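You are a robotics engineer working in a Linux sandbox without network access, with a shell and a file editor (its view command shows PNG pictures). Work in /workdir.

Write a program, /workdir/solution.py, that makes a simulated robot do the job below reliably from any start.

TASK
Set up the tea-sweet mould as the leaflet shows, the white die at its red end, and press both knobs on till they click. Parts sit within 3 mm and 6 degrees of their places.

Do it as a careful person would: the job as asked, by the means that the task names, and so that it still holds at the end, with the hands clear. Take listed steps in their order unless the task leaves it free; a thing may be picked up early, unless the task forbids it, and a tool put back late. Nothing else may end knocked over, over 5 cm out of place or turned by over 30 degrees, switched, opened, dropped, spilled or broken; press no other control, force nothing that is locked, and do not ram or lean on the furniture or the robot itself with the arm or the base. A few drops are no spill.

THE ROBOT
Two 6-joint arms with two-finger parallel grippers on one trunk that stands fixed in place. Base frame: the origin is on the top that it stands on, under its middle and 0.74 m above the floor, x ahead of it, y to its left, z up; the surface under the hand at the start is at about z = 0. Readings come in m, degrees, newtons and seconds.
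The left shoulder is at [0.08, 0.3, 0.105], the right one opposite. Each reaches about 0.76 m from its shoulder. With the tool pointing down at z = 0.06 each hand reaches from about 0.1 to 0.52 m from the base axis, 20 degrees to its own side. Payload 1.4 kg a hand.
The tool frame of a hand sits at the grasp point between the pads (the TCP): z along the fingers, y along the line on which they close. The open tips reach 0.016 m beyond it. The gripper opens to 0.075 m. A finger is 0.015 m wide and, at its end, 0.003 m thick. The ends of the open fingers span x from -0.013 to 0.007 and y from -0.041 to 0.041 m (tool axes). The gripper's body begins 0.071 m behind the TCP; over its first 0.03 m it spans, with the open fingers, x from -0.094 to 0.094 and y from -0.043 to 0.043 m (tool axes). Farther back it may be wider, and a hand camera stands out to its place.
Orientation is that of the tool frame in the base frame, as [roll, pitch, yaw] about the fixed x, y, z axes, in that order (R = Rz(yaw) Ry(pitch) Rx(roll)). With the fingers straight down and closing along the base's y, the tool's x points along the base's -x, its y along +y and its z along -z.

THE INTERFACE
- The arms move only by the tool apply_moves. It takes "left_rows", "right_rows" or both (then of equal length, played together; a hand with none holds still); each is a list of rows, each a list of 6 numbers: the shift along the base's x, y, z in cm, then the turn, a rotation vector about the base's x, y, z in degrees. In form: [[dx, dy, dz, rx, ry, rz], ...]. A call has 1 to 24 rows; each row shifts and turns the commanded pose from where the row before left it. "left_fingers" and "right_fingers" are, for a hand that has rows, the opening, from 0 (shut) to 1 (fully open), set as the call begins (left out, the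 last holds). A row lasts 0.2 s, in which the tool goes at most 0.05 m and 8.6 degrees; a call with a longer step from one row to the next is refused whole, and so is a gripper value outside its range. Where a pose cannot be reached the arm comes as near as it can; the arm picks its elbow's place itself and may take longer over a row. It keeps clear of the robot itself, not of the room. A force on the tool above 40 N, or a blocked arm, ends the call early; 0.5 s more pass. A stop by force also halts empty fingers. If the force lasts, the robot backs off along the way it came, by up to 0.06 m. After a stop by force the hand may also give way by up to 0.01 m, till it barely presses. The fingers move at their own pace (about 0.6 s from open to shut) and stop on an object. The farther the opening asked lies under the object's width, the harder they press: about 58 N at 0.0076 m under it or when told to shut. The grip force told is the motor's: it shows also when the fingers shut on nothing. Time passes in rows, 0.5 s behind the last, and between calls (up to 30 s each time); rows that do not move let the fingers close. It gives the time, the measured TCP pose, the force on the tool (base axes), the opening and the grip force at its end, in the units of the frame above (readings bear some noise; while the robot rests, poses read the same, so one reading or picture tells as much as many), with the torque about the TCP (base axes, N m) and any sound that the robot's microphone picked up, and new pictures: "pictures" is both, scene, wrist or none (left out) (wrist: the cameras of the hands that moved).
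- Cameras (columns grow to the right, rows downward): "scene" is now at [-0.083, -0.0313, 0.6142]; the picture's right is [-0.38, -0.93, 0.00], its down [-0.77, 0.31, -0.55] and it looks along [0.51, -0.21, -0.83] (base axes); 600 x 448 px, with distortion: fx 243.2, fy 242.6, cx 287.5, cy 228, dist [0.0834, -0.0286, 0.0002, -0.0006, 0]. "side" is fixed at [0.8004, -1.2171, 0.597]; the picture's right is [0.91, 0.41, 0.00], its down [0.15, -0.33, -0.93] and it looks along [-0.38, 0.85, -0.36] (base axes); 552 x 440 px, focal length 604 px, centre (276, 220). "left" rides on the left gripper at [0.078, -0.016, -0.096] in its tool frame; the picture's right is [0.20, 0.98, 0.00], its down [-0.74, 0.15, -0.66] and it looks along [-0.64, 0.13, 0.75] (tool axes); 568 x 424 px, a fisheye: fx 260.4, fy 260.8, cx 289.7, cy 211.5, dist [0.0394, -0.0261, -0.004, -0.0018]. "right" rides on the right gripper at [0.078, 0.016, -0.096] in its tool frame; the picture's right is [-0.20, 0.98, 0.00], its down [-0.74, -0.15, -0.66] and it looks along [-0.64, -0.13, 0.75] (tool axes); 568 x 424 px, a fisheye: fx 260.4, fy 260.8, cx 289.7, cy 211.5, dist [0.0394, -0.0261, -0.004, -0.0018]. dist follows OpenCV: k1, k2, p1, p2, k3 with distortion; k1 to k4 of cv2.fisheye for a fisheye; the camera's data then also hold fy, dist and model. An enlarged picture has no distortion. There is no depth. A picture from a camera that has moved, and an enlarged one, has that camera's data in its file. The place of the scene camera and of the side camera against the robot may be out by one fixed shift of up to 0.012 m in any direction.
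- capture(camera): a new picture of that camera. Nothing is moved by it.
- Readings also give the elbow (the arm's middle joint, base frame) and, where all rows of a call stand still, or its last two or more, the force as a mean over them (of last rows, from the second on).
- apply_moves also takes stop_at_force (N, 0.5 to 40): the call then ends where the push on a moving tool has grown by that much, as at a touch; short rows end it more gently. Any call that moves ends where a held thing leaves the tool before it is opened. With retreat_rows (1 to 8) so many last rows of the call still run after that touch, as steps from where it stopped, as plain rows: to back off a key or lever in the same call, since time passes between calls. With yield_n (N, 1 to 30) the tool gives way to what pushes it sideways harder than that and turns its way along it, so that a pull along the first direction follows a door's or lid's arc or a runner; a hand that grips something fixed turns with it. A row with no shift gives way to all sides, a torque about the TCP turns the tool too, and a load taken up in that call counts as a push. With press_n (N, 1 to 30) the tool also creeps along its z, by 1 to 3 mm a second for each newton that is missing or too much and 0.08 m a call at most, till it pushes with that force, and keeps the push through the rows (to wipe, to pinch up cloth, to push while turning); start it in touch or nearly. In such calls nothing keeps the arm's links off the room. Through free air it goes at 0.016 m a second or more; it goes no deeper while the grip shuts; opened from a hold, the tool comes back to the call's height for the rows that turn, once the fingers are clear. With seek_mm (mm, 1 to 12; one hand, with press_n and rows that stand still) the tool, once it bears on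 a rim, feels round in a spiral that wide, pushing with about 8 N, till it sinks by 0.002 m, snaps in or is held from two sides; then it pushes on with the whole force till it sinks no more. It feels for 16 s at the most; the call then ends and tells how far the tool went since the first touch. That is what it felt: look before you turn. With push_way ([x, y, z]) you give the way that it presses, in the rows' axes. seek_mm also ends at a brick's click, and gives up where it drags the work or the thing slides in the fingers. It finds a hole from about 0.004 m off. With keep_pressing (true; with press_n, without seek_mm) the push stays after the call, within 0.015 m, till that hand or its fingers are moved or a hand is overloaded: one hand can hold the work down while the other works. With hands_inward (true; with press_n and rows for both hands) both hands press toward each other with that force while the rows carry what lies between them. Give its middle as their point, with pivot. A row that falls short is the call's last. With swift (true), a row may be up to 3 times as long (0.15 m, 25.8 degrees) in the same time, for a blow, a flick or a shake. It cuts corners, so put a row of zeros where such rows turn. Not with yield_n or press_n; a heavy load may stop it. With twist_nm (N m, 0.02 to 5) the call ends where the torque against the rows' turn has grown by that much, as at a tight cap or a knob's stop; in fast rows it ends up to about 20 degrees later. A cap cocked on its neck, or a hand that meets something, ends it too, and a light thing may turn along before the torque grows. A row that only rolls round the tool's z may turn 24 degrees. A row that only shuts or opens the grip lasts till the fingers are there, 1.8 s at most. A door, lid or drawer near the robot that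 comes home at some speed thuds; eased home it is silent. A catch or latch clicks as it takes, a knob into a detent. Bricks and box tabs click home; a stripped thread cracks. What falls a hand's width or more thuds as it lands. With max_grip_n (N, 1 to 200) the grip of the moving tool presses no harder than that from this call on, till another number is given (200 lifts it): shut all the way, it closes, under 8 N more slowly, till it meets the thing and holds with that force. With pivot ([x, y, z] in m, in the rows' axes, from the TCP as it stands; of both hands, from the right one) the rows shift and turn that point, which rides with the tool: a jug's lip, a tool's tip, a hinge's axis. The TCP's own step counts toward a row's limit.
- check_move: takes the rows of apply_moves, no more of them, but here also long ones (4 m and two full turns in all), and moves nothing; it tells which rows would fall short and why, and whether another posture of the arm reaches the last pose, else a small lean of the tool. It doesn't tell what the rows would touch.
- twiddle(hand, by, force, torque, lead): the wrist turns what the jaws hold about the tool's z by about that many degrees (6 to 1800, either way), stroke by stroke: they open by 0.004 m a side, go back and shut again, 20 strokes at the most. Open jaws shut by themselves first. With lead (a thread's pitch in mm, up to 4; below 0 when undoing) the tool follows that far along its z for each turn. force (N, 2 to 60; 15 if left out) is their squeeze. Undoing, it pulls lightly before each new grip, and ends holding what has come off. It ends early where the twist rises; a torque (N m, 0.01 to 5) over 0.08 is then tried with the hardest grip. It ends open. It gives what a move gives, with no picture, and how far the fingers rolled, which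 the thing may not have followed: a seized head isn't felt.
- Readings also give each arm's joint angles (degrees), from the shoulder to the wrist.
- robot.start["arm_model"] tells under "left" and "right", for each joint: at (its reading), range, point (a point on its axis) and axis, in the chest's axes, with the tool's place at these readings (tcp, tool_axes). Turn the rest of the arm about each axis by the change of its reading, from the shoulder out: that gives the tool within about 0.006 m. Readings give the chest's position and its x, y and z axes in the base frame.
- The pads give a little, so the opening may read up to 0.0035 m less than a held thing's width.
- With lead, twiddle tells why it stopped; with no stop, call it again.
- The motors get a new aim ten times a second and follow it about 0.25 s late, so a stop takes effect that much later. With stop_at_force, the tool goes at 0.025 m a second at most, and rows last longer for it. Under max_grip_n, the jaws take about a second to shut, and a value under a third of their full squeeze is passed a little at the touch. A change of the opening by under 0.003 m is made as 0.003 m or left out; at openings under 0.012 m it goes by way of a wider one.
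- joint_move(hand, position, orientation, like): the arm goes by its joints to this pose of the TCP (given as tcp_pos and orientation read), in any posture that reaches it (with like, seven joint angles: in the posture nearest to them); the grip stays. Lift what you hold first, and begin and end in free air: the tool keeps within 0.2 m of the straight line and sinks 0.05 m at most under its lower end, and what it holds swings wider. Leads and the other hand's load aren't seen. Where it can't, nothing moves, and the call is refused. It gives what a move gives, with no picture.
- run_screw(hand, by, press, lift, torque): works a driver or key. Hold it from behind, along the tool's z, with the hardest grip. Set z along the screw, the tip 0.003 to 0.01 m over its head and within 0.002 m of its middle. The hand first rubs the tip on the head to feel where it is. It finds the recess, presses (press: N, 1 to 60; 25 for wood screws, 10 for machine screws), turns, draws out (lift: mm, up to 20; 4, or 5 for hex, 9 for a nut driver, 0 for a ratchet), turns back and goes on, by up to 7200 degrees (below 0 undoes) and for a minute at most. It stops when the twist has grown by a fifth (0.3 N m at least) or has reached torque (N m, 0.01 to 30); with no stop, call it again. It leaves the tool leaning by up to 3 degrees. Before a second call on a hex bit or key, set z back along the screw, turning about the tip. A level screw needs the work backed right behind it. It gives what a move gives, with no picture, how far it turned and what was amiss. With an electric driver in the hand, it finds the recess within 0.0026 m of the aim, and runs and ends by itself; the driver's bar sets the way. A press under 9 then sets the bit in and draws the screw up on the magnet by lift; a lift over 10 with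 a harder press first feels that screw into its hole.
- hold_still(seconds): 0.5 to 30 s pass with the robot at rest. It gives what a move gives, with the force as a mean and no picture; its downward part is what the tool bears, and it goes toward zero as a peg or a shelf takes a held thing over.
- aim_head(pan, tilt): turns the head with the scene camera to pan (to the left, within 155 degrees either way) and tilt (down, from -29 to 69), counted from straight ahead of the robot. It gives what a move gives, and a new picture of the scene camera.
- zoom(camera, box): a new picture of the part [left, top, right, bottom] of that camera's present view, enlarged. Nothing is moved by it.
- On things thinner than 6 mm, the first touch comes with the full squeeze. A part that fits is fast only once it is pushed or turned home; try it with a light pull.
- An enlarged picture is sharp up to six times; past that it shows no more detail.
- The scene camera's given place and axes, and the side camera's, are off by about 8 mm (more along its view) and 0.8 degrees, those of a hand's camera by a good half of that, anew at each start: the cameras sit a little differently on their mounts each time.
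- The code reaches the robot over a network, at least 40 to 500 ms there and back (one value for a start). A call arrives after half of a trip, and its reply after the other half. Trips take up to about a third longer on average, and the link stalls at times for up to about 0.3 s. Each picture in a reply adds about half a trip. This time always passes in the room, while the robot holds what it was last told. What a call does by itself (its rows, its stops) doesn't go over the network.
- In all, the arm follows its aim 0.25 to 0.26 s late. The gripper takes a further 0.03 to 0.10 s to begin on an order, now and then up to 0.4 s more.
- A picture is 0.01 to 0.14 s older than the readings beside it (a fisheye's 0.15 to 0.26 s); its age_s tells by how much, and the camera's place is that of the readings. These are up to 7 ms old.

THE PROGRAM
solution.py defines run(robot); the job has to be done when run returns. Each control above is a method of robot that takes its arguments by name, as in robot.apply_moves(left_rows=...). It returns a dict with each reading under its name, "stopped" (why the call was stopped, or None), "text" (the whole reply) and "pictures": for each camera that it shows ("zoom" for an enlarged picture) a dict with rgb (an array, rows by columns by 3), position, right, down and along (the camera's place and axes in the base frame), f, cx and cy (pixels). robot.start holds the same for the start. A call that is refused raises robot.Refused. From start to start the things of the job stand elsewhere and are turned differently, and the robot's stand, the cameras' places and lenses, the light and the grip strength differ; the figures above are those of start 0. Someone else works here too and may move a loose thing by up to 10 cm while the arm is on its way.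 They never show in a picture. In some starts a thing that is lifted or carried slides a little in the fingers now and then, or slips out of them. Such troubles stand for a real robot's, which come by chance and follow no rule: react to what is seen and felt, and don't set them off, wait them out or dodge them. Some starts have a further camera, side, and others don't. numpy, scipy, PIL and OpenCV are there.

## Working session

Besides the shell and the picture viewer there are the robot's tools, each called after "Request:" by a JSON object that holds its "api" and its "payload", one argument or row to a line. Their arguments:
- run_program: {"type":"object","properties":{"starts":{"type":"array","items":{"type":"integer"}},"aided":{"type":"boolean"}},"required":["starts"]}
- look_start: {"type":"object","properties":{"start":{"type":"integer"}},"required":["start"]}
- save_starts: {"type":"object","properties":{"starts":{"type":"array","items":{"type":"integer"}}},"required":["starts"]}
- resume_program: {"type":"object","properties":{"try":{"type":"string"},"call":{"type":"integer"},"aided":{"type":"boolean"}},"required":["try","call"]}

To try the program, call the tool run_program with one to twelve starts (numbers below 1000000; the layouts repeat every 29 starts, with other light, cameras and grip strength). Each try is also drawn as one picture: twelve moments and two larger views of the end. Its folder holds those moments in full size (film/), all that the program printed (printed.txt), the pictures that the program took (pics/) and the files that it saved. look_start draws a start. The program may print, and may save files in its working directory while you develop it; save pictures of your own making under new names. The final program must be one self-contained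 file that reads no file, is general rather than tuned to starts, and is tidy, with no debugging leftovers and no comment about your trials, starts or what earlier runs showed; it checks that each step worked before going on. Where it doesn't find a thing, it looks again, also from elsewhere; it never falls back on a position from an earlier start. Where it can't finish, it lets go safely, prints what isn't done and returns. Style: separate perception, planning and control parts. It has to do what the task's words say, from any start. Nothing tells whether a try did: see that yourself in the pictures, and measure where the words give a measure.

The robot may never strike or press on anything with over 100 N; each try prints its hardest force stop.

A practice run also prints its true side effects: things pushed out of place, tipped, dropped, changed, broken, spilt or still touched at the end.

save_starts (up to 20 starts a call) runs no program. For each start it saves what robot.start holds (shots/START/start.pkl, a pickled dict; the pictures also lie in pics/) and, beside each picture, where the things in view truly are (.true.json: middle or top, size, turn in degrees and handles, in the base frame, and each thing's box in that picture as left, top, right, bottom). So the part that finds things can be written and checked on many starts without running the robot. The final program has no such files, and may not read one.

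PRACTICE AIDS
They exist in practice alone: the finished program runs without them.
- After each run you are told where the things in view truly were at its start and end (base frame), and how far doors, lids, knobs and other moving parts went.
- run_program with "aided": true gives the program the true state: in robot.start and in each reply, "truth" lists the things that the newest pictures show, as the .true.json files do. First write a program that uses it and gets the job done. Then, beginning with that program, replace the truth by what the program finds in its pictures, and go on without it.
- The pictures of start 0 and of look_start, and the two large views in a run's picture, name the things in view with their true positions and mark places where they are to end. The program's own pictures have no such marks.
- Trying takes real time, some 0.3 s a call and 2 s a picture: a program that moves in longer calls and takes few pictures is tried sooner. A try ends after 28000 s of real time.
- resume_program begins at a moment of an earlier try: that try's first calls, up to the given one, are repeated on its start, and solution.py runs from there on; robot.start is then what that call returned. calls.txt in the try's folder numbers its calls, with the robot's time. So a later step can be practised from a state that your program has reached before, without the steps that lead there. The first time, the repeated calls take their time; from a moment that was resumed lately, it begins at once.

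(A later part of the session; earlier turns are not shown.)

```bash
cd /workdir && cat src/e_eyes.py
```

```text
@dataclass
class Sighting:
    """A fitted shape as a camera saw it, for the calibration."""
    q: np.ndarray
    T: np.ndarray
    weights: np.ndarray

    @classmethod
    def of(cls, q, view, fit, shift_noise, turn_noise):
        axes = np.kron(np.eye(2), fit.T[:3, :3])
        spread = np.linalg.inv(axes.T @ fit.information @ axes + np.eye(6)) + np.diag(spreads(shift_noise, turn_noise) ** 2)
        return cls(q, inv(view.T) @ fit.T, np.linalg.cholesky(np.linalg.inv(spread)).T)

    def miss(self, T):
        return self.weights @ untwist(inv(self.T) @ T)


def spreads(mm, degrees):
    return np.r_[np.ones(3) * mm * MM, np.ones(3) * degrees * DEG]


MOUNT_SPREAD = spreads((3, 3, 5), 0.45)
SCENE_SPREAD = spreads((9, 9, 12), 0.8)
STAND_SPREAD = spreads((9, 5, 4), (0.5, 1.0, 0.4))
JOINT_SPREAD = np.radians((0.6, 0.5, 0.6, 3, 1.5, 3.5))
ON_TABLE = spreads((20, 20, 0.4), (0.4, 0.4, 12))       # how freely a resting part is fitted
ON_MOULD = spreads((20, 20, 5), (0.7, 0.7, 12))
FAR_REACHES = (10, 7, 5, 3, 2, 1.2, 0.8, 0.8)


def calibrate(model, moulds, fingers, guess, guess_spread):
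    """Sets the model's errors so that they explain the sightings. Gives the mould's pose."""
    foot = pose(p=model.kinematics.foot)

    def adopt(x):
        model.offsets, model.mount_error = x[:6] * JOINT_SPREAD, twist(x[6:12] * MOUNT_SPREAD)
        model.stand = foot @ twist(x[12:18] * STAND_SPREAD) @ inv(foot)
        along, across, yaw = x[18:] * guess_spread
        return guess @ flat_pose(along, across, 0, yaw)

    def misses(x):
        mould = adopt(x)
        tool = inv(model.given_mount @ model.mount_error)
        return np.concatenate([x] + [seen.miss(inv(model.camera(seen.q)) @ mould) for seen in moulds]
                              + [seen.miss(tool) for seen in fingers])

    start = least_squares(misses, np.zeros(21), xtol=1e-4).x
    return adopt(least_squares(misses, start, loss="soft_l1", f_scale=2, xtol=1e-4).x)


@dataclass
class Find:
    score: float
    T: np.ndarray


def groundings(kind, view, T):
    """The pose moved along the line of sight until the part stands on the table and in a tray, the likelier first."""
    beside = apply(T, kind.probes(apply(inv(T), view.eye))[1])
    pixels = view.project(beside)
    weights = np.exp(-beside[:, 2] / (10 * MM)) * view.shows(pixels)
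    on_table = view.lookup(view.share("table"), pixels) @ weights > 0.35 * weights.sum()
    floors = [0.0] if kind is BOARD else [0.0, TRAY_FLOOR] if on_table else [TRAY_FLOOR, 0.0]
    ray = (T[:3, 3] - view.eye) / (T[2, 3] - view.eye[2])
    return [pose(T[:3, :3], view.eye + ray * (floor + kind.depth(T) - view.eye[2])) for floor in floors]


def rated(kind, views, T, spread):
    fit = (fit_plank if kind is BOARD else fit_pose)(kind, views, T, spread)
    colour = max(colour_match(kind, view, fit.T)[0] for view in views)
    return Find(np.sqrt(colour * fit.matched / max(fit.shown, 50)), fit.T)


def distinct(finds, kind):
    """The best of each group of finds that lie in one place, best first."""
    kept = []
    for find in sorted(finds, key=lambda find: -find.score):
        if all(kind.solid.distance(apply(inv(other.T) @ find.T, kind.skin * 0.6)).min() > 0 for other in kept):
            kept.append(find)
    return kept


def best_fit(shape, views, starts, spread, prior, axes=None, reaches=FAR_REACHES):
    return max((fit_pose(shape, views, start, spread, prior, axes, reaches) for start in starts), key=lambda fit: fit.quality)


def fit_plank(plank, views, guess, spread, axes=None, starts=None):
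    """Fits the mould or the board. Their holes repeat, so a poor fit is tried again one hole further."""
    fit = best_fit(plank, views, starts or [guess], spread, guess, axes)
    if fit.good(100, 0.93):
        return fit
    return best_fit(plank, views, [fit.T @ flat_pose(x * MM, 0) for x in (0, -42, -21, 21, 42)], spread, guess, axes)


def fit_leaflet(view, starts):
    """The leaflet's pose, if one of these starts leads to it."""
    fits = [fit_pose(LEAFLET, [view], T, spreads((40, 40, 3), (0.5, 0.5, 8)), reaches=(30, 25, 20, 14, 10, 7, 5)) for T in starts]
    dbg("leaflet", [], [], [round(fit.quality, 2) for fit in fits]) #DBG
    best = max(fits, key=lambda fit: fit.quality, default=None)
    return levelled(best.T) if best and best.quality > 0.55 else None


class Eyes:
    """Takes the pictures and keeps the world up to date."""

    GOOD, SURE = 0.6, 0.85      # scores of finds
    CLOSE = 0.25                # from this near, a part's size tells how far off it is

    def __init__(self, robot, world):
        self.robot, self.world = robot, world
        self.tints = {}
        self.scene_error = np.eye(4)
        self.table = self.bare = None
        self.decoys = []        # kinds and poses that did not stand up to a closer look
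        self.ready = False      # whether the head's camera is registered

    # ----- pictures -----

    def picture(self, camera, T=None, bodies=()):
        picture = self.robot.capture(camera=camera)["pictures"][camera]
        view = View(picture, camera_pose(picture) @ self.scene_error if T is None else T)
        view.hide(bodies)
        self.tints[camera] = view.balance(self.tints.get(camera))
        return view

    def enlarged(self, camera, view, points):
        pixels = view.project(points)
        middle, half = (pixels.max(0) + pixels.min(0)) / 2, np.maximum(np.ptp(pixels, axis=0) / 2, 45)
        middle = np.clip(middle, 45, view.size - 45)
        box = np.r_[np.maximum(middle - half, 0), np.minimum(middle + half, view.size)]
        zoom = View(self.robot.zoom(camera=camera, box=[int(side) for side in box])["pictures"]["zoom"], view.T)
        zoom.table = view.table
        return zoom

    @staticmethod
    def hand_bodies(arm, sides=(-1, 1)):
        return [apply(arm.tool, body) for body in Hand(arm.opening).bodies(sides)]

    def hand_view(self, arm):
        return self.picture(arm.hand, arm.model.camera(arm.q), self.hand_bodies(arm))

    def hand_views(self, arm, points):
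        """The hand camera's picture, and the part of it around these points enlarged."""
        view = self.hand_view(arm)
        return [view, self.enlarged(arm.hand, view, points)]

    def in_front(self, view, T, but=()):
        """The bodies of the known things that may hide something at T."""
        bodies = [body for part in self.world.parts if part not in but for body in part.bodies()
                  if part.kind is not BOARD and gap(part.T, view.T) < gap(T, view.T)]
        return bodies + [apply(self.world.leaflet, LEAFLET.solid.vertices)]

    def refine(self, kind, views, T):
        """Fits a part that rests near T, and rates the result."""
        if self.world.floor_at(T[:3, 3]):
            return rated(kind, views, T, ON_MOULD)
        likely, *others = groundings(kind, views[0], T)
        find = rated(kind, views, likely, ON_TABLE)
        if others and find.score < self.SURE and gap(T, views[0].T) < self.CLOSE:
            other = rated(kind, views, others[0], ON_TABLE)
            find = other if other.score > find.score + 0.07 else find
        return find

    # ----- the head's camera -----

    def find_table(self, view):
        """Outlines the table, a rectangle around the bare patches that come near the robot, and notes where it is bare."""
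        grid = np.stack(np.meshgrid(np.arange(-0.1, 1.0, 0.005), np.arange(-0.9, 0.9, 0.005), 0.0), -1)[:, :, 0]
        pixels = view.project(grid)
        bare = ((view.lookup(view.share("table"), pixels) > 0.4) & view.shows(pixels)).astype(np.uint8)
        patches = cv2.morphologyEx(bare, cv2.MORPH_OPEN, np.ones((7, 7)))
        labels = cv2.connectedComponents(patches)[1]
        near = cv2.findNonZero(np.isin(labels, labels[(np.linalg.norm(grid, axis=2) < 0.35) & (patches > 0)]).astype(np.uint8))
        top = cv2.fillConvexPoly(np.zeros_like(bare), cv2.boxPoints(cv2.minAreaRect(near)).round().astype(np.int32), 1)
        self.table = ConvexHull(grid[patches & top > 0][:, :2]).equations
        self.bare = grid[cv2.distanceTransform(cv2.morphologyEx(bare & top, cv2.MORPH_CLOSE, np.ones((2, 2))), cv2.DIST_L2, 3) > 8]

    def on_table(self, points):
        return (points[:, :2] @ self.table[:, :2].T + self.table[:, 2]).max(1) < -8 * MM

    def find_leaflet(self, view):
        return fit_leaflet(view, [T for _, T in search(LEAFLET, view, self.on_table, 0.0)[:5]])

    def hiding_places(self):
        """Places all over the table, those first around which the head's camera sees the least bare table."""
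        grid = np.array(list(itertools.product(np.arange(0.1, 0.9, 0.12), np.arange(-0.76, 0.8, 0.12), [0.0])))
        grid = grid[self.on_table(grid)]
        return sorted(grid, key=lambda place: (np.linalg.norm(self.bare - place, axis=1) < 0.08).sum())

    def find_fixtures(self):
        """Finds the mould and the leaflet in the head's picture."""
        view = self.picture("scene")
        self.find_table(view)
        moulds, self.world.leaflet = search(MOULD, view, self.on_table, 0.0), self.find_leaflet(view)
        if not moulds or self.world.leaflet is None:
            return False
        T = moulds[0][1]
        band = np.array([(x, y, MOULD_TOP) for x in range(150, 220, 4) for y in (-20, 0, 20)]) * MM
        reds = [view.lookup(view.share("red"), view.project(apply(T, band * (end, 1, 1)))).sum() for end in (-1, 1)]
        T = T @ flat_pose(0, 0, 0, np.pi * np.argmax(reds))
        mould = fit_plank(MOULD, [view], T, spreads((30, 30, 8), (1, 1, 5)))
        self.world.move_mould(mould.T)
        dbg("fixtures", [view], [(MOULD, mould.T), (LEAFLET, self.world.leaflet)], mould.matched, mould.shown, reds) #DBG
        return max(reds) > 2 and mould.good(100, 0.4)

    def register_scene(self):
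        """Corrects the head camera's place, so that it sees the mould where the hand's camera did."""
        view = self.picture("scene")
        mould = self.world.mould
        zoom = self.enlarged("scene", view, apply(mould, MOULD.solid.vertices * 1.25))
        starts = turned_guesses(MOULD, view, mould, 3) + [mould]
        fit = fit_plank(MOULD, [zoom], mould, SCENE_SPREAD, view.T, starts)
        dbg("register", [zoom], [(MOULD, fit.T)], fit.matched, fit.shown, untwist(inv(view.T) @ mould @ inv(fit.T) @ view.T) * S6) #DBG
        if fit.good(150, 0.7):
            self.scene_error = self.scene_error @ inv(view.T) @ mould @ inv(fit.T) @ view.T
        self.ready = True

    def find_mould_again(self, wide):
        """Follows the mould if it has been moved."""
        old, assembly = self.world.mould, self.world.assembly()
        zoom = self.enlarged("scene", wide, apply(old, MOULD.solid.vertices * 1.5))
        fit = fit_plank(assembly, [zoom], old, ON_TABLE)
        if not fit.good(150, 0.75):
            hits = [T @ flat_pose(0, 0, 0, np.pi * (T[:3, 0] @ old[:3, 0] < 0))
                    for kind in (MOULD, BOARD) for _, T in search(kind, wide, self.on_table, 0.0)[:2]]
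            fit = fit_plank(assembly, [zoom], old, ON_TABLE * (3, 3, 1, 1, 1, 1), starts=[fit.T, *map(levelled, hits)])
        dbg("mould again", [zoom], [(assembly, fit.T)], fit.matched, fit.shown, untwist(inv(old) @ fit.T) * S6) #DBG
        if fit.good(150, 0.6) and np.linalg.norm(untwist(inv(old) @ fit.T) / spreads(5, 1.5)) > 1:
            self.world.move_mould(fit.T)

    def find_obstacles_again(self, wide):
        leaflet = fit_leaflet(wide, [self.world.leaflet])
        leaflet = self.find_leaflet(wide) if leaflet is None else leaflet
        if leaflet is not None:
            self.world.leaflet = leaflet
        starts = [flat_pose(x * MM, y * MM) for x in (-14, 0, 14) for y in (-14, 0, 14)]
        mast = best_fit(MAST, [wide], starts, spreads((15, 15, 1), 0.5), np.eye(4), reaches=FAR_REACHES[:4])
        dbg("mast", [], [], mast.matched, mast.shown, mast.quality, mast.T[:3, 3] * 1000) #DBG
        if mast.good(35, 0.6):
            self.world.mast = levelled(mast.T)

    def survey(self):
        """Looks over the table from the head for the loose parts whose places are unknown."""
        wide = self.picture("scene")
        self.find_table(wide)
        self.find_mould_again(wide)
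        self.find_obstacles_again(wide)
        corners = np.array(list(itertools.product((-0.2, 0.2), (-0.2, 0.2), (0.0, 0.04))))
        tiles = [self.enlarged("scene", wide, corners + (x, y, 0)) for x in (0.26, 0.6) for y in (-0.45, -0.12, 0.2)]
        self.find_missing(lambda kind: [wide] if kind is BOARD else tiles)
        dbg("survey", tiles, [(p.kind, p.T) for p in self.world.parts if p.T is not None] + [(LEAFLET, self.world.leaflet)]) #DBG

    def find_missing(self, views_for, bodies=()):
        for kind in (BOARD, STICK, KNOB, *DIES):
            missing = [part for part in self.world.loose(kind) if part.T is None]
            if missing:
                finds = self.finds(kind, views_for(kind), self.on_table, bodies)
                dbg("finds " + kind.name, [], [], [(round(f.score, 2), *(f.T[:3, 3] * 1000).round().tolist(), round(f.T[2, 2])) for f in finds[:3]]) #DBG
                for part, find in zip(missing, finds):
                    if find.score > self.GOOD:
                        part.T = self.at_rest(kind, find.T)

    def finds(self, kind, views, allowed, bodies=(), but=()):
        """Parts of this kind in these pictures, other than the known ones."""
        known = [body for part in self.world.parts if part not in but and part.kind.colour == kind.colour
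                 for body in part.bodies()]
        finds = []
        for view in views:
            view.hide([*bodies, *known, apply(self.world.leaflet, LEAFLET.solid.vertices)])
            for floor in self.world.floors():
                hits = search(kind, view, lambda points: allowed(points) & (self.world.floor_at(points) == floor),
                              floor or TRAY_FLOOR / 2, kind.rests)
                for _, T in hits[:6]:
                    find = self.refine(kind, [view], T)
                    find.score -= (find.T[2, 2] < 0.5) * (0.07 if gap(T, view.T) < self.CLOSE else 0.15)
                    find.score -= 0.12 * sum(decoy is kind and gap(place, find.T) < 0.03 for decoy, place in self.decoys)
                    finds.append(find)
        return distinct([find for find in finds if self.on_table(find.T[None, :3, 3])[0]], kind)

    def doubt(self, part, T):
        """Forgets a part's place, and trusts finds there less from now on."""
        self.decoys.append((part.kind, T))
        part.T = None

    # ----- the hands' cameras -----

    def sight_mould(self, arm, moulds, fingers):
        """Adds what this hand's camera now shows of the mould and of the fingers to the calibration's lists."""
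        view, assembly = self.hand_view(arm), self.world.assembly()
        guess, spread = self.world.mould, spreads((20, 20, 15), 5)
        fit = fit_plank(assembly, [view], guess, spread, view.T)
        if not fit.good(100, 0.85):
            fit = fit_plank(assembly, [view], guess, spread, view.T, turned_guesses(MOULD, view, guess, 11, 6))
        dbg("calibration", [view], [(assembly, fit.T)], fit.matched, fit.shown, untwist(inv(guess) @ fit.T) * S6) #DBG
        if fit.good(100, 0.78):
            moulds.append(Sighting.of(arm.q, view, fit, 1.0, 0.2))
        view.hide([])
        fit = fit_pose(Hand(arm.opening), [view], arm.tool, MOUNT_SPREAD, axes=view.T)
        if fit.good(60, 0.7):
            fingers.append(Sighting.of(arm.q, view, fit, 0.4, 0.3))

    def look_around(self, arm):
        """Looks from the hand for the loose parts whose places are unknown."""
        view = self.hand_view(arm)
        self.find_missing(lambda kind: [view], self.hand_bodies(arm))
        dbg("around", [view], [(p.kind, p.T) for p in self.world.loose() if p.T is not None]) #DBG

    def look_at(self, arm, part):
        """Measures a loose part, and its neighbours, from the hand. Tells whether it is there."""
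        view, hand, kind = self.hand_view(arm), self.hand_bodies(arm), part.kind
        place = part.T[:3, 3]
        for other in self.world.loose():
            if other is part or other.T is not None and np.linalg.norm(other.T[:3, 3] - place) < 0.16:
                self.track(view, hand, other, other is part)
        if part.T is None:
            dbg("lost " + kind.name, [view], []) #DBG
            return False
        views = [view, self.enlarged(arm.hand, view, apply(part.T, kind.solid.vertices * 1.3))]
        for each in views:
            each.hide(hand + self.in_front(view, part.T, [part]))
        find = self.refine(kind, views, part.T)
        if find.score < self.SURE:
            others = [self.refine(kind, views, T) for T in self.other_rests(part, views[1])]
            find = max([find] + others, key=lambda find: find.score + 0.08 * find.T[2, 2])
        part.T = self.at_rest(kind, find.T)
        if find.score < 0.4:
            self.doubt(part, part.T)
        dbg("look " + kind.name, views, [(kind, find.T)], find.score, find.T[:3, 3] * 1000, (find.T[:3, 3] - place) * 1000, round(find.T[2, 2], 2)) #DBG
        return part.T is not None

    @staticmethod
    def other_rests(part, view):
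        """The likeliest pose of the part if it rests otherwise than is thought."""
        def near(points):
            return np.linalg.norm(points[:, :2] - part.T[:2, 3], axis=1) < 20 * MM

        floor = part.T[2, 3] - part.kind.depth(part.T)
        others = [rest for rest in part.kind.rests if abs(rest[2, 2] - part.T[2, 2]) > 0.5]
        return [T for _, T in search(part.kind, view, near, floor, others)[:1]]

    @staticmethod
    def at_rest(kind, T):
        rest = min(kind.rests, key=lambda rest: abs(rest[2, 2] - T[2, 2]))
        return flat_pose(*T[:3, 3], yaw_of(T)) @ pose(rest)

    def track(self, view, hand, part, needed):
        """Follows a loose part in this view, also if it has been moved."""
        def near(points):
            return np.linalg.norm(points[:, :2] - last[:2, 3], axis=1) < 0.15

        view.hide(hand + self.in_front(view, part.T, [part]))
        if not needed and view.shows(view.project(apply(part.T, part.kind.skin))).mean() < 0.9:
            return
        last, find = part.T, self.refine(part.kind, [view], part.T)
        if find.score < 0.7:
            finds = self.finds(part.kind, [view], near, hand, [part])
            dbg("track " + part.kind.name, [], [], find.score, [(round(f.score, 2), round(gap(f.T, last) * 1000)) for f in finds[:2]]) #DBG
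            find = max([find] + finds, key=lambda find: find.score - 0.5 * gap(find.T, last))
        if find.score > self.GOOD - 0.1 * needed:
            part.T = self.at_rest(part.kind, find.T)
        elif needed:
            self.doubt(part, last)

    def fit_load(self, arm, views):
        """Measures how the held part sits in the fingers."""
        kind, hold = arm.load.part.kind, arm.load.hold
        camera_side = arm.model.given_mount[1, 3]
        for view in views:
            view.hide(self.hand_bodies(arm, [np.sign(camera_side)] if abs(camera_side) > kind.width / 2 else []))
        fit = fit_pose(kind, views, arm.held, spreads((3, 0.6, 3), (0.6, 2, 0.6)), axes=arm.tool, reaches=FAR_REACHES[2:])
        if not fit.good(60, 0.8):
            slides = itertools.product((-6 * MM, 0, 6 * MM), (0, 6 * MM, 12 * MM), (-12 * DEG, 0, 12 * DEG))
            starts = [arm.tool @ pose(rot(Y * turn), (x, 0, z)) @ inv(hold) for x, z, turn in slides]
            slid = best_fit(kind, views, starts, spreads((10, 0.6, 10), (1, 15, 1)), arm.held, arm.tool, FAR_REACHES[1:])
            dbg("slid?", [], [], (fit.matched, fit.shown), (slid.matched, slid.shown), fit.quality, slid.quality, untwist(inv(arm.tool) @ slid.T @ hold) * S6) #DBG
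            fit = slid if slid.quality > fit.quality + 0.12 else fit
        return fit

    def fit_mould(self, arm, views, guess, spread, bodies):
        """Measures the mould as this hand's camera sees it; `bodies` hide some of it."""
        assembly, axes = self.world.assembly(), pose(p=arm.tool[:3, 3])
        for view in views:
            view.hide(self.hand_bodies(arm) + bodies)
        fit = fit_pose(assembly, views, guess, spread, axes=axes, reaches=FAR_REACHES[2:])
        if not fit.good(0, 0.75):
            moved = fit_plank(assembly, views, guess, spreads((15, 15, 4), (1, 1, 4)), axes)
            dbg("mould moved?", [], [], (fit.matched, fit.shown), (moved.matched, moved.shown), untwist(inv(guess) @ moved.T) * S6) #DBG
            fit = moved if moved.matched > 80 and moved.quality > fit.quality + 0.08 else fit
        return fit

    def inspect(self, arm, mould, spread):
        """Measures the held part and the mould in the same pictures. Gives the mould's fit."""
        kind = arm.load.part.kind
        around = np.array(list(itertools.product((-0.03, 0.03), (-0.03, 0.03), (-0.035, 0.02))))
        views = self.hand_views(arm, arm.held[:3, 3] + around)
        load = self.fit_load(arm, views)
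        base = self.fit_mould(arm, views, mould, spread, [apply(load.T, kind.solid.vertices)])
        dbg("inspect " + kind.name, views, [(self.world.assembly(), base.T), (kind, load.T)], (load.matched, load.shown), untwist(inv(arm.tool) @ load.T @ arm.load.hold) * S6, (base.matched, base.shown), untwist(inv(mould) @ base.T) * S6, unhide=True) #DBG
        if not load.good(40, 0.4):
            raise Mishap(f"the {kind.name} cannot be made out in the fingers")
        arm.load.hold = inv(load.T) @ arm.tool
        return base

    def check(self, arm, kind, seat, mould):
        """Measures a part that should lie at `seat` in the mould's frame. Gives its pose there, or None."""
        views = self.hand_views(arm, apply(mould @ seat, kind.solid.vertices * 1.6))
        base = self.fit_mould(arm, views, mould, spreads(3, 1), [apply(mould @ seat, kind.solid.vertices)])
        for view in views:
            view.hide(self.hand_bodies(arm))
        shape = Group([(kind, np.eye(4))], [(other, inv(seat) @ T) for other, T in self.world.assembly().pieces])
        T = base.T @ seat
        fit = fit_pose(shape, views, T, spreads(1.5, 1), reaches=FAR_REACHES[3:])
        if not fit.good(40, 0.6):
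            starts = [T @ flat_pose(x * MM, 0, z * MM) for x in (-5, 0, 5) for z in (0, 5, 10)]
            other = best_fit(shape, views, starts, spreads(6, 6), T, reaches=FAR_REACHES[1:])
            dbg("misplaced?", [], [], (fit.matched, fit.shown), (other.matched, other.shown), untwist(inv(T) @ other.T) * S6) #DBG
            fit = other if other.quality > fit.quality + 0.2 else fit
        dbg("check " + kind.name, views, [(self.world.assembly(), base.T), (shape, fit.T)], (fit.matched, fit.shown), (base.matched, base.shown), untwist(inv(T) @ fit.T) * S6, colour_match(kind, views[1], fit.T), unhide=True) #DBG
        if base.good(100, 0.7):
            self.world.move_mould(base.T)
        if fit.good(40, 0.45):
            return inv(base.T) @ fit.T
        return seat if colour_match(kind, views[1], T)[0] > 0.3 else None
```

```bash
cd /workdir && cat src/f_planner.py src/g_arm.py
```

```text
# =====================================================================================================
# Planning
# =====================================================================================================

TRAVEL_HEIGHT = 0.105       # of the lowest point of the hand and its load
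ARM_FOOT = Cylinder((52, 0), (52, 150))


def hand_attitude(heading, tilt=0.0, lean=0.0):
    """The hand points down and its camera looks towards `heading`; `tilt` lifts the fingers that way."""
    return rot(UP * heading) @ rot(X * lean) @ rot(Y * (np.pi - tilt))


def hold_of(kind, tip_height, place, tilt, lean=0, skew=0):
    """A way to hold a part (in mm and degrees): a cost, and the tool's pose in the part's frame."""
    R = hand_attitude(skew * DEG, tilt * DEG, lean * DEG)
    height = tip_height * MM - kind.depth(np.eye(3)) - (Hand.TIP[:, ::2] @ R[2, ::2]).min()
    cost = (tilt / 25) ** 2 + (place / 40) ** 2 + (lean / 15) ** 2 + (skew / 20) ** 2
    return cost, pose(R, (place * MM, 0, height) - Hand.PAD * R[:, 2] * (1, 1, 0))


def holds(kind):
    """The square ways to hold a part."""
    if kind is STICK:
        tip_height, places, tilts = 9.5, (19, 27, -32, -45), (0, 10, 20, 30, 38, 45, -15, -30)
    elif kind is BOARD:
        tip_height, places, tilts = 5, (0,), (0, 10, 20, -10)
    else:
        tip_height, places, tilts = 5.5 if kind is KNOB else 17, (0,), (0, 10, 20, 30, 38, 45, -12, -25, -35, -45)
    return [hold_of(kind, tip_height, place, tilt) for place, tilt in itertools.product(places, tilts)]


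def far_holds(kind):
    """The crooked ways to take a stick by its end when it is otherwise out of reach."""
    ways = itertools.product((-48, -38, 48), (-30, -15, 0, 15, 30, 38, 44), (-33, -24, -13, 0, 13, 24, 33), (-28, -14, 0, 14, 28))
    return [hold_of(kind, 9.5, *way) for way in ways if any(way[2:])] if kind is STICK else []


def wide_opening(kind):
    return min(kind.width + 22 * MM, MAX_OPENING)


def loose_opening(kind):
    return kind.width + 7 * MM


@dataclass
class Transfer:
    cost: float
    arm: object
    hold: np.ndarray            # the tool's pose in the part's frame
    pick: np.ndarray            # the tool's pose at the part
    spot: np.ndarray = None     # where the part is set down for another grip; None if it goes to its seat

    @property
    def lean(self):
        return np.arcsin(self.hold[2, 1])

    @property
    def carried(self):
        """The hold to reckon with: the fingers turn the part square, and roll it by anything up to their own lean."""
        pivot = pose(p=apply(self.hold, UP * Hand.PAD) * X)
        skew = np.arctan2(-self.hold[0, 1], self.hold[1, 1])
        return pivot @ pose(rot(-X * self.lean / 2) @ rot(-UP * skew)) @ inv(pivot) @ self.hold


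class Planner:
    def __init__(self, world, arms):
        self.world, self.arms = world, arms

    # ----- clearance and reach -----

    def obstacles(self, but=None):
        """Solids with their poses and the room that their uncertain places call for."""
        world = self.world
        found = [(MOULD.solid, world.mould, 0.0)] + [(PEG.solid, world.mould @ flat_pose(at * MM, 0), 0.0) for at in PEGS]
        found += [(part.kind.solid, part.T, 2 * MM * (part.seat is None)) for part in world.parts
                  if part.T is not None and part is not but]
        found += [(LEAFLET.solid, world.leaflet, 8 * MM), (MAST.solid, world.mast, 3 * MM), (MAST.POLE, world.mast, 6 * MM)]
        return found + [(ARM_FOOT, pose(p=arm.model.foot), 12 * MM) for arm in self.arms]

    @staticmethod
    def clearance(points, obstacles):
        low, high = points.min(0) - 0.05, points.max(0) + 0.05
        least = 0.05
        for solid, T, room in obstacles:
            corners = apply(T, solid.vertices)
            if (corners.max(0) > low).all() and (corners.min(0) < high).all():
                least = min(least, solid.distance(apply(inv(T), points)).min() - room)
        return least

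    @staticmethod
    def strain(model, T):
        """Grows as the joints near their limits, and is infinite where the pose cannot be reached."""
        q = model.joints(T)
        slack = model.kinematics.slack(q)
        return np.exp(-slack / (12 * DEG)).sum() * 2 + (q[5] / (150 * DEG)) ** 2 if slack.min() > 2.5 * DEG else np.inf

    def best_pose(self, arm, options, opening, but, floor=0.0, rise=0.02, nearby=0.0, least=1.5 * MM):
        """The best of these tool poses, which the hand comes down to, and its cost."""
        skin, obstacles = Hand(opening).skin(), self.obstacles(but)
        costs = [max(self.strain(arm.model, shifted(T, UP * z)) for z in (0, rise))
                 + nearby * np.linalg.norm(rotvec(inv(arm.tool) @ T)) for T in options]
        best = (np.inf, None)
        for i in np.argsort(costs):
            if costs[i] >= best[0]:
                break
            points = apply(options[i], skin)
            brush = abs(options[i][2, 1]) * 13 * MM      # the lower finger of a leaning hand may touch the floor
            if points[:, 2].min() < floor + 3 * MM - brush or points[-len(Hand.BODY_SKIN):, 2].min() < floor + 10 * MM:
                continue
            room = self.clearance(np.vstack([points + UP * z for z in (0, 0.015, 0.035, 0.06)]), obstacles)
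            cost = costs[i] + np.exp(-room / (5 * MM)) * 3
            if room > least and cost < best[0]:
                best = (cost, options[i])
        return best

    # ----- grips -----

    def placing(self, arm, kind, hold, goal, entry, least=1.5 * MM):
        """The cost and the tool pose for bringing a held part to `goal`, with at least this room around the hand."""
        options = [goal @ turn @ hold for turn in kind.turns]
        return self.best_pose(arm, options, loose_opening(kind), None, rise=entry + 0.02, least=least)

    def picking(self, part, ways, last):
        """The picks that these ways of holding the part allow. Those like the `last` one are preferred."""
        floor, picks = min(part.T[2, 3] - part.kind.depth(part.T), 2 * TRAY_FLOOR), []
        for arm, (cost, hold) in itertools.product(self.arms, ways):
            same = last is not None and arm is last.arm
            options = [part.T @ turn @ hold for turn in part.kind.turns]
            more, T = self.best_pose(arm, options, wide_opening(part.kind), part, floor, nearby=1.5 * same)
            if T is not None:
                picks.append(Transfer(cost + more - 0.6 * (same and np.allclose(hold, last.hold)), arm, hold, T))
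        return picks

    def swings_clear(self, part, pick):
        return self.clearance(apply(pick.pick @ inv(pick.carried), part.kind.skin), self.obstacles(part)) > 2 * MM

    def transfer(self, part, step, spots, last=None):
        """The best way to bring a part to its seat: in one go, or by way of one of the bare `spots`."""
        kind, goal, start = part.kind, self.world.mould @ step.seat, part.T
        picks = self.picking(part, holds(kind), last)
        part.T = None
        plans = [replace(pick, cost=pick.cost + self.placing(pick.arm, kind, pick.hold, goal, step.entry)[0]) for pick in picks]
        part.T = start
        if all(plan.cost > 5 for plan in plans):
            picks += [pick for pick in self.picking(part, far_holds(kind), last) if self.swings_clear(part, pick)]
            for first in sorted(picks, key=lambda pick: pick.cost)[:3]:
                cost, spot = self.stopover(first.arm, kind, first.carried, spots, step)
                if spot is not None and (gap(spot, start) > 0.05 or start[2, 2] < 0.5):
                    plans.append(replace(first, cost=first.cost + cost + 2, spot=spot))
                    break
        best = min(plans, key=lambda plan: plan.cost, default=None)
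        return best if best and np.isfinite(best.cost) else None

    def free_spots(self, kind, spots, arms):
        """A few poses of the part on bare table, at a handy distance from these arms."""
        feet = np.array([arm.model.foot for arm in arms])
        awkward = ((np.linalg.norm(spots[:, None] - feet, axis=2) - 0.33) ** 2).sum(1)
        obstacles, found = self.obstacles(), []
        for spot in spots[np.argsort(awkward)][::7]:
            if len(found) >= 10:
                break
            if all(np.linalg.norm(spot[:2] - T[:2, 3]) > 0.03 for T in found):
                radial = np.arctan2(*(spot - feet[-1])[1::-1])
                for yaw in (yaw_of(self.world.mould),) if kind is BOARD else (radial,):
                    T = flat_pose(*spot[:2], kind.depth(np.eye(3)), yaw)
                    if self.clearance(apply(T, kind.skin), obstacles) > (0.015 if kind is BOARD else 0.03):
                        found.append(T)
        return found

    def stopover(self, arm, kind, hold, spots, step):
        """A bare place where this arm can set the part down, and from where it is best brought to its seat."""
        upright = holds(kind)[0][1]
        goal = self.world.mould @ step.seat
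        taker = min(self.arms, key=lambda each: min(cost + self.placing(each, kind, other, goal, step.entry)[0]
                                                    for cost, other in holds(kind)))
        options = [(self.placing(arm, kind, hold, T, 0.0)[0] + self.placing(taker, kind, upright, T, 0.0)[0], T)
                   for T in self.free_spots(kind, spots, (arm, taker))]
        return min(options, key=lambda option: option[0], default=(np.inf, None))

    def lay_by(self, arm, spots):
        """A bare place where the arm can set down what it holds."""
        kind, hold = arm.load.part.kind, arm.load.hold
        return min(self.free_spots(kind, spots, [arm]), key=lambda T: self.placing(arm, kind, hold, T, 0.0)[0] + 3 * gap(T, arm.tool))

    # ----- ways -----

    def route(self, arm, goal):
        """Joint angles that lead up, over and down to the joint angles `goal`."""
        model, skin, obstacles = arm.model, Hand(arm.opening).skin(), self.obstacles()
        if arm.load:
            skin = np.vstack([skin, apply(inv(arm.load.hold), arm.load.part.kind.skin)])

        def rise(q, height):
            T = model.tool(q)
            lift = height - apply(T, skin)[:, 2].min()
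            return [q] + [model.nearest_joints(shifted(T, UP * z)) for z in np.linspace(0, lift, max(int(lift / 0.015) + 2, 1))[1:]]

        def drawn_in(q):
            return np.r_[q[0], 5 * DEG, 100 * DEG, 68 * DEG, np.pi / 2, q[5]]

        best = (-np.inf, None)
        for height, draw_in in itertools.product((TRAVEL_HEIGHT, TRAVEL_HEIGHT + 0.04), ((), (0,), (1,), (0, 1))):
            up, down = rise(arm.q, height), rise(goal, height)[::-1]
            over = between([up[-1], *(drawn_in((up[-1], down[0])[end]) for end in draw_in), down[0]], 6 * DEG)
            rooms = [self.clearance(apply(model.tool(q), skin), obstacles) for q in over]
            spare = min(rooms) - min(rooms[0], rooms[-1], 15 * MM)
            if spare > best[0]:
                best = (spare, up + over + down)
            if spare > -MM:
                break
        return best[1]

    def viewpoints(self, arm):
        """Joint angles from which the hand's camera sees the mould, the best first, then ever more different ones."""
        model, mould, skin, obstacles = arm.model, self.world.mould, Hand(MAX_OPENING).skin(), self.obstacles()
        marks = apply(mould, line((-190, 0, MOULD_TOP), (190, 0, MOULD_TOP), 20)[0])
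        options = []
        for along, turn, (tilt, lean, z) in itertools.product(np.arange(-0.24, 0.2, 0.06), (-75, -40, 0, 40, 75), (
                (0, 0, 0.14), (10, 10, 0.17), (10, -10, 0.15), (25, 0, 0.16), (-12, 0, 0.14))):
            place = apply(mould, (along, 0, z))
            radial = np.arctan2(*(place - model.foot)[1::-1])
            T = pose(rot(UP * radial) @ rot(-Y * tilt * DEG) @ hand_attitude(turn * DEG, 0, lean * DEG), place)
            x, y, depth = apply(inv(T @ model.given_mount), marks).T
            seen = ((np.hypot(x, y) < 1.3 * depth) & (-0.75 * depth < y) & (y < 0.1 * depth) & (depth < 0.3)).sum()
            if seen >= 11 and self.strain(model, T) < 3 and self.clearance(apply(T, skin), obstacles) > 0.035:
                options.append((seen, model.joints(T)))
        chosen = [max(options, key=lambda option: option[0] - abs(option[1][5]))[1]] if options else []
        while 0 < len(chosen) < min(len(options), 10):
            chosen.append(max(options, key=lambda option: min(
                np.linalg.norm((option[1] - q) * (1.5, 1, 1, 1, 2, 0.6)) for q in chosen))[1])
        return chosen

    def lookouts(self, places):
        """For each of these places on the table that a hand's camera can look down at: the arm and its joint angles."""
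        obstacles, skin = self.obstacles(), Hand(MAX_OPENING).skin()
        for place in places:
            options = []
            for arm, heading, tilt in itertools.product(self.arms, np.radians(np.arange(0, 360, 30)), (0, 25 * DEG)):
                ahead = rot(UP * heading) @ X * (0.02 + 0.3 * tilt)
                T = pose(hand_attitude(heading, tilt), place - ahead + UP * 0.135)
                options.append((self.strain(arm.model, T) + 3 * tilt, arm, T))
            for strain, arm, T in sorted(options, key=lambda option: option[0]):
                if strain < 5 and self.clearance(apply(T, skin), obstacles) > 0.015:
                    yield arm, arm.model.joints(T)
                    break

    @staticmethod
    def parking(arm):
        foot = arm.model.foot
        side = np.sign(foot[1])
        return arm.model.joints(pose(hand_attitude(side * 70 * DEG), foot + (0.09, side * 0.25, 0.15)))


def between(postures, step):
    """The postures, with more between them so that no joint moves farther than `step` at a time."""
    path = [postures[0]]
    for a, b in zip(postures, postures[1:]):
        path += list(np.linspace(a, b, int(np.ceil(abs(b - a).max() / step)) + 1)[1:])
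    return path
# =====================================================================================================
# Control
# =====================================================================================================

class Arm:
    """Moves one arm to true poses, and keeps its readings. A move that is stopped raises a Mishap."""

    ROWS = 24
    SHAKE = np.radians((0.8, 1.1, -1.0, 0.8, 0.9, 0.9))
    STIFFNESS = np.array((80, 80, 80, 10, 10, 10))      # N m per radian

    def __init__(self, robot, hand):
        self.robot, self.hand = robot, hand
        self.model = ArmModel(robot.start, hand)
        self.take(robot.start)
        self.command = self.model.read_pose(robot.start)
        self.adrift = True          # the robot's aim may differ from `command`
        self.bias = np.zeros(6)     # what the joints sag
        self.load = None
        self.snapped = False        # whether the load was heard to snap on, and not to pop off since

    def take(self, reply):
        self.reply = reply
        self.q = self.model.kinematics.inverse(self.model.read_pose(reply))
        self.opening = reply[self.hand + "_gripper_width"]

    @property
    def tool(self):
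        return self.model.tool(self.q)

    @property
    def held(self):
        return self.tool @ inv(self.load.hold)

    def grips(self, kind, askew=12 * MM):
        return -4.2 * MM < self.opening - kind.width < 1.8 * MM + askew and self.reply[self.hand + "_gripper_force"] > 10

    def accept(self, reply):
        self.take(reply)
        heard = str(reply.get("heard"))
        self.snapped = heard.rfind("snap") > heard.rfind("pop") or self.snapped and "pop" not in heard
        dbg_reply(self, reply) #DBG
        if reply["stopped"]:
            self.command, self.adrift = self.model.read_pose(reply), True
            raise Mishap(f"the {self.hand} arm was stopped: {reply['stopped']}")

    def call(self, rows, **options):
        self.accept(self.robot.apply_moves(**{self.hand + "_rows": np.asarray(rows, float).tolist()}, **options))

    def swing(self, q):
        """Lets the robot find its own way to a posture, in free air."""
        T = self.model.kinematics.forward(q)
        reply = self.robot.joint_move(hand=self.hand, position=T[:3, 3].tolist(), orientation=to_euler(T).tolist(),
                                      like=np.degrees(np.insert(q, 2, 0)).tolist())
        self.command, self.adrift = T, False
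        self.accept(reply)

    def play(self, postures):
        """Commands one posture per row; a step that is too long for a row gets several."""
        poses, rows = [self.command, *map(self.model.kinematics.forward, postures)], []
        for A, B in zip(poses, poses[1:]):
            shift, turn = (B - A)[:3, 3] * 100, np.degrees(rotvec(B @ inv(A)))
            count = int(max(np.linalg.norm(shift) / 4.5, np.linalg.norm(turn) / 8)) + 1
            rows += [np.r_[shift, turn] / count] * count
        self.command = poses[-1]
        for i in range(0, len(rows), self.ROWS):
            self.call(rows[i:i + self.ROWS])

    def follow(self, path, pace=0.028):
        """Goes along a path of postures, at most `pace` metres a row."""
        path = np.array(between([self.model.kinematics.inverse(self.command), *(q + self.bias for q in path)], 3 * DEG))
        poses = [self.model.kinematics.forward(q) for q in path]
        lengths = [max(gap(a, b), np.linalg.norm(rotvec(inv(a) @ b)) * 0.25, 1e-9) for a, b in zip(poses, poses[1:])]
        run = np.r_[0, np.cumsum(lengths)]
        marks = np.linspace(0, run[-1], int(np.ceil(run[-1] / pace)) + 1)[1:]
        self.play([*np.stack([np.interp(marks, run, joint) for joint in path.T], -1), path[-1], path[-1]])

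    def straight(self, T, pace=0.012):
        """Goes to a true tool pose in a straight line."""
        start = self.tool
        turn, shift = rotvec(T @ inv(start)), T[:3, 3] - start[:3, 3]
        shares = np.linspace(0, 1, int(np.linalg.norm(shift) / 0.01) + 2)[1:]
        self.follow([self.model.nearest_joints(pose(rot(turn * s) @ start[:3, :3], start[:3, 3] + shift * s))
                     for s in shares], pace)

    def plumb(self, T, height, step=1.3 * MM, linger=4, shake=(0.8, 0.5)):
        """Goes along the vertical through the tool pose T to this height above it, and gives the height reached.

        The joints are shaken a little on the way, which frees them from their friction.
        """
        start = self.tool[2, 3] - T[2, 3]
        heights = np.r_[np.linspace(start, height, int(abs(height - start) / step) + 2)[1:], [height] * linger]
        postures = [self.model.nearest_joints(shifted(T, UP * z)) + self.bias for z in heights]
        sizes = np.linspace(*shake, len(heights)) * (-1) ** np.arange(len(heights))
        self.play([q + self.SHAKE * size for q, size in zip(postures, sizes)] + postures[-1:] * 2)
        return self.tool[2, 3] - T[2, 3]

    def settle(self, T, tolerance, tries=2):
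        """Comes to rest within `tolerance` of a true tool pose in free air, from above."""
        if self.adrift:
            self.swing(self.model.kinematics.inverse(self.command))
        goal, over = self.model.nearest_joints(T), shifted(T, UP * max(self.tool[2, 3] - T[2, 3], 0))
        if gap(self.tool, over) > 8 * MM or np.linalg.norm(rotvec(inv(T) @ self.tool)) > 3 * DEG:
            self.straight(over)
        for _ in range(tries):
            self.plumb(T, 0.0, 5 * MM, 15, (1.0, 0.2))
            dbg("settle", [], [], (self.tool[:3, 3] - T[:3, 3]) * 1000, np.degrees(self.q - goal), np.degrees(self.bias)) #DBG
            if not alike(self.tool, self.model.tool(goal), 12 * MM, 3 * DEG):
                self.bias, self.adrift = np.zeros(6), True
                raise Mishap(f"something holds the {self.hand} hand back")
            self.bias = np.clip(self.bias + 0.4 * (goal - self.q), -1.5 * DEG, 1.5 * DEG)
            if gap(self.tool, T) < tolerance:
                break

    def relax(self):
        """Stops pushing on whatever the hand touches."""
        self.play([self.q + self.bias] * 2)

    def grip(self, opening):
        self.call(np.zeros((4, 6)), **{self.hand + "_fingers": float(np.clip(opening / MAX_OPENING, 0, 1))})

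    def press(self, point, force):
        """Pushes straight down at this point for a moment, by aiming the soft joints past their places."""
        local, rest = apply(inv(self.tool), point), self.q + self.bias
        levers = np.array([point[2] - apply(self.model.tool(self.q + step), local)[2] for step in np.eye(6) * 1e-4]) / 1e-4
        shares = np.r_[np.linspace(0, 1, 9)[1:], np.ones(5), np.linspace(1, 0, 6)[1:], 0, 0]
        self.play([rest + levers * force * share / self.STIFFNESS for share in shares[:13]]) #DBG
        dbg("press", [], [], force, self.reply[self.hand + "_contact_force"], self.reply.get("heard"), untwist(inv(self.model.tool(rest - self.bias)) @ self.tool) * S6); shares = shares[13:] #DBG
        self.play([rest + levers * force * share / self.STIFFNESS for share in shares])
```

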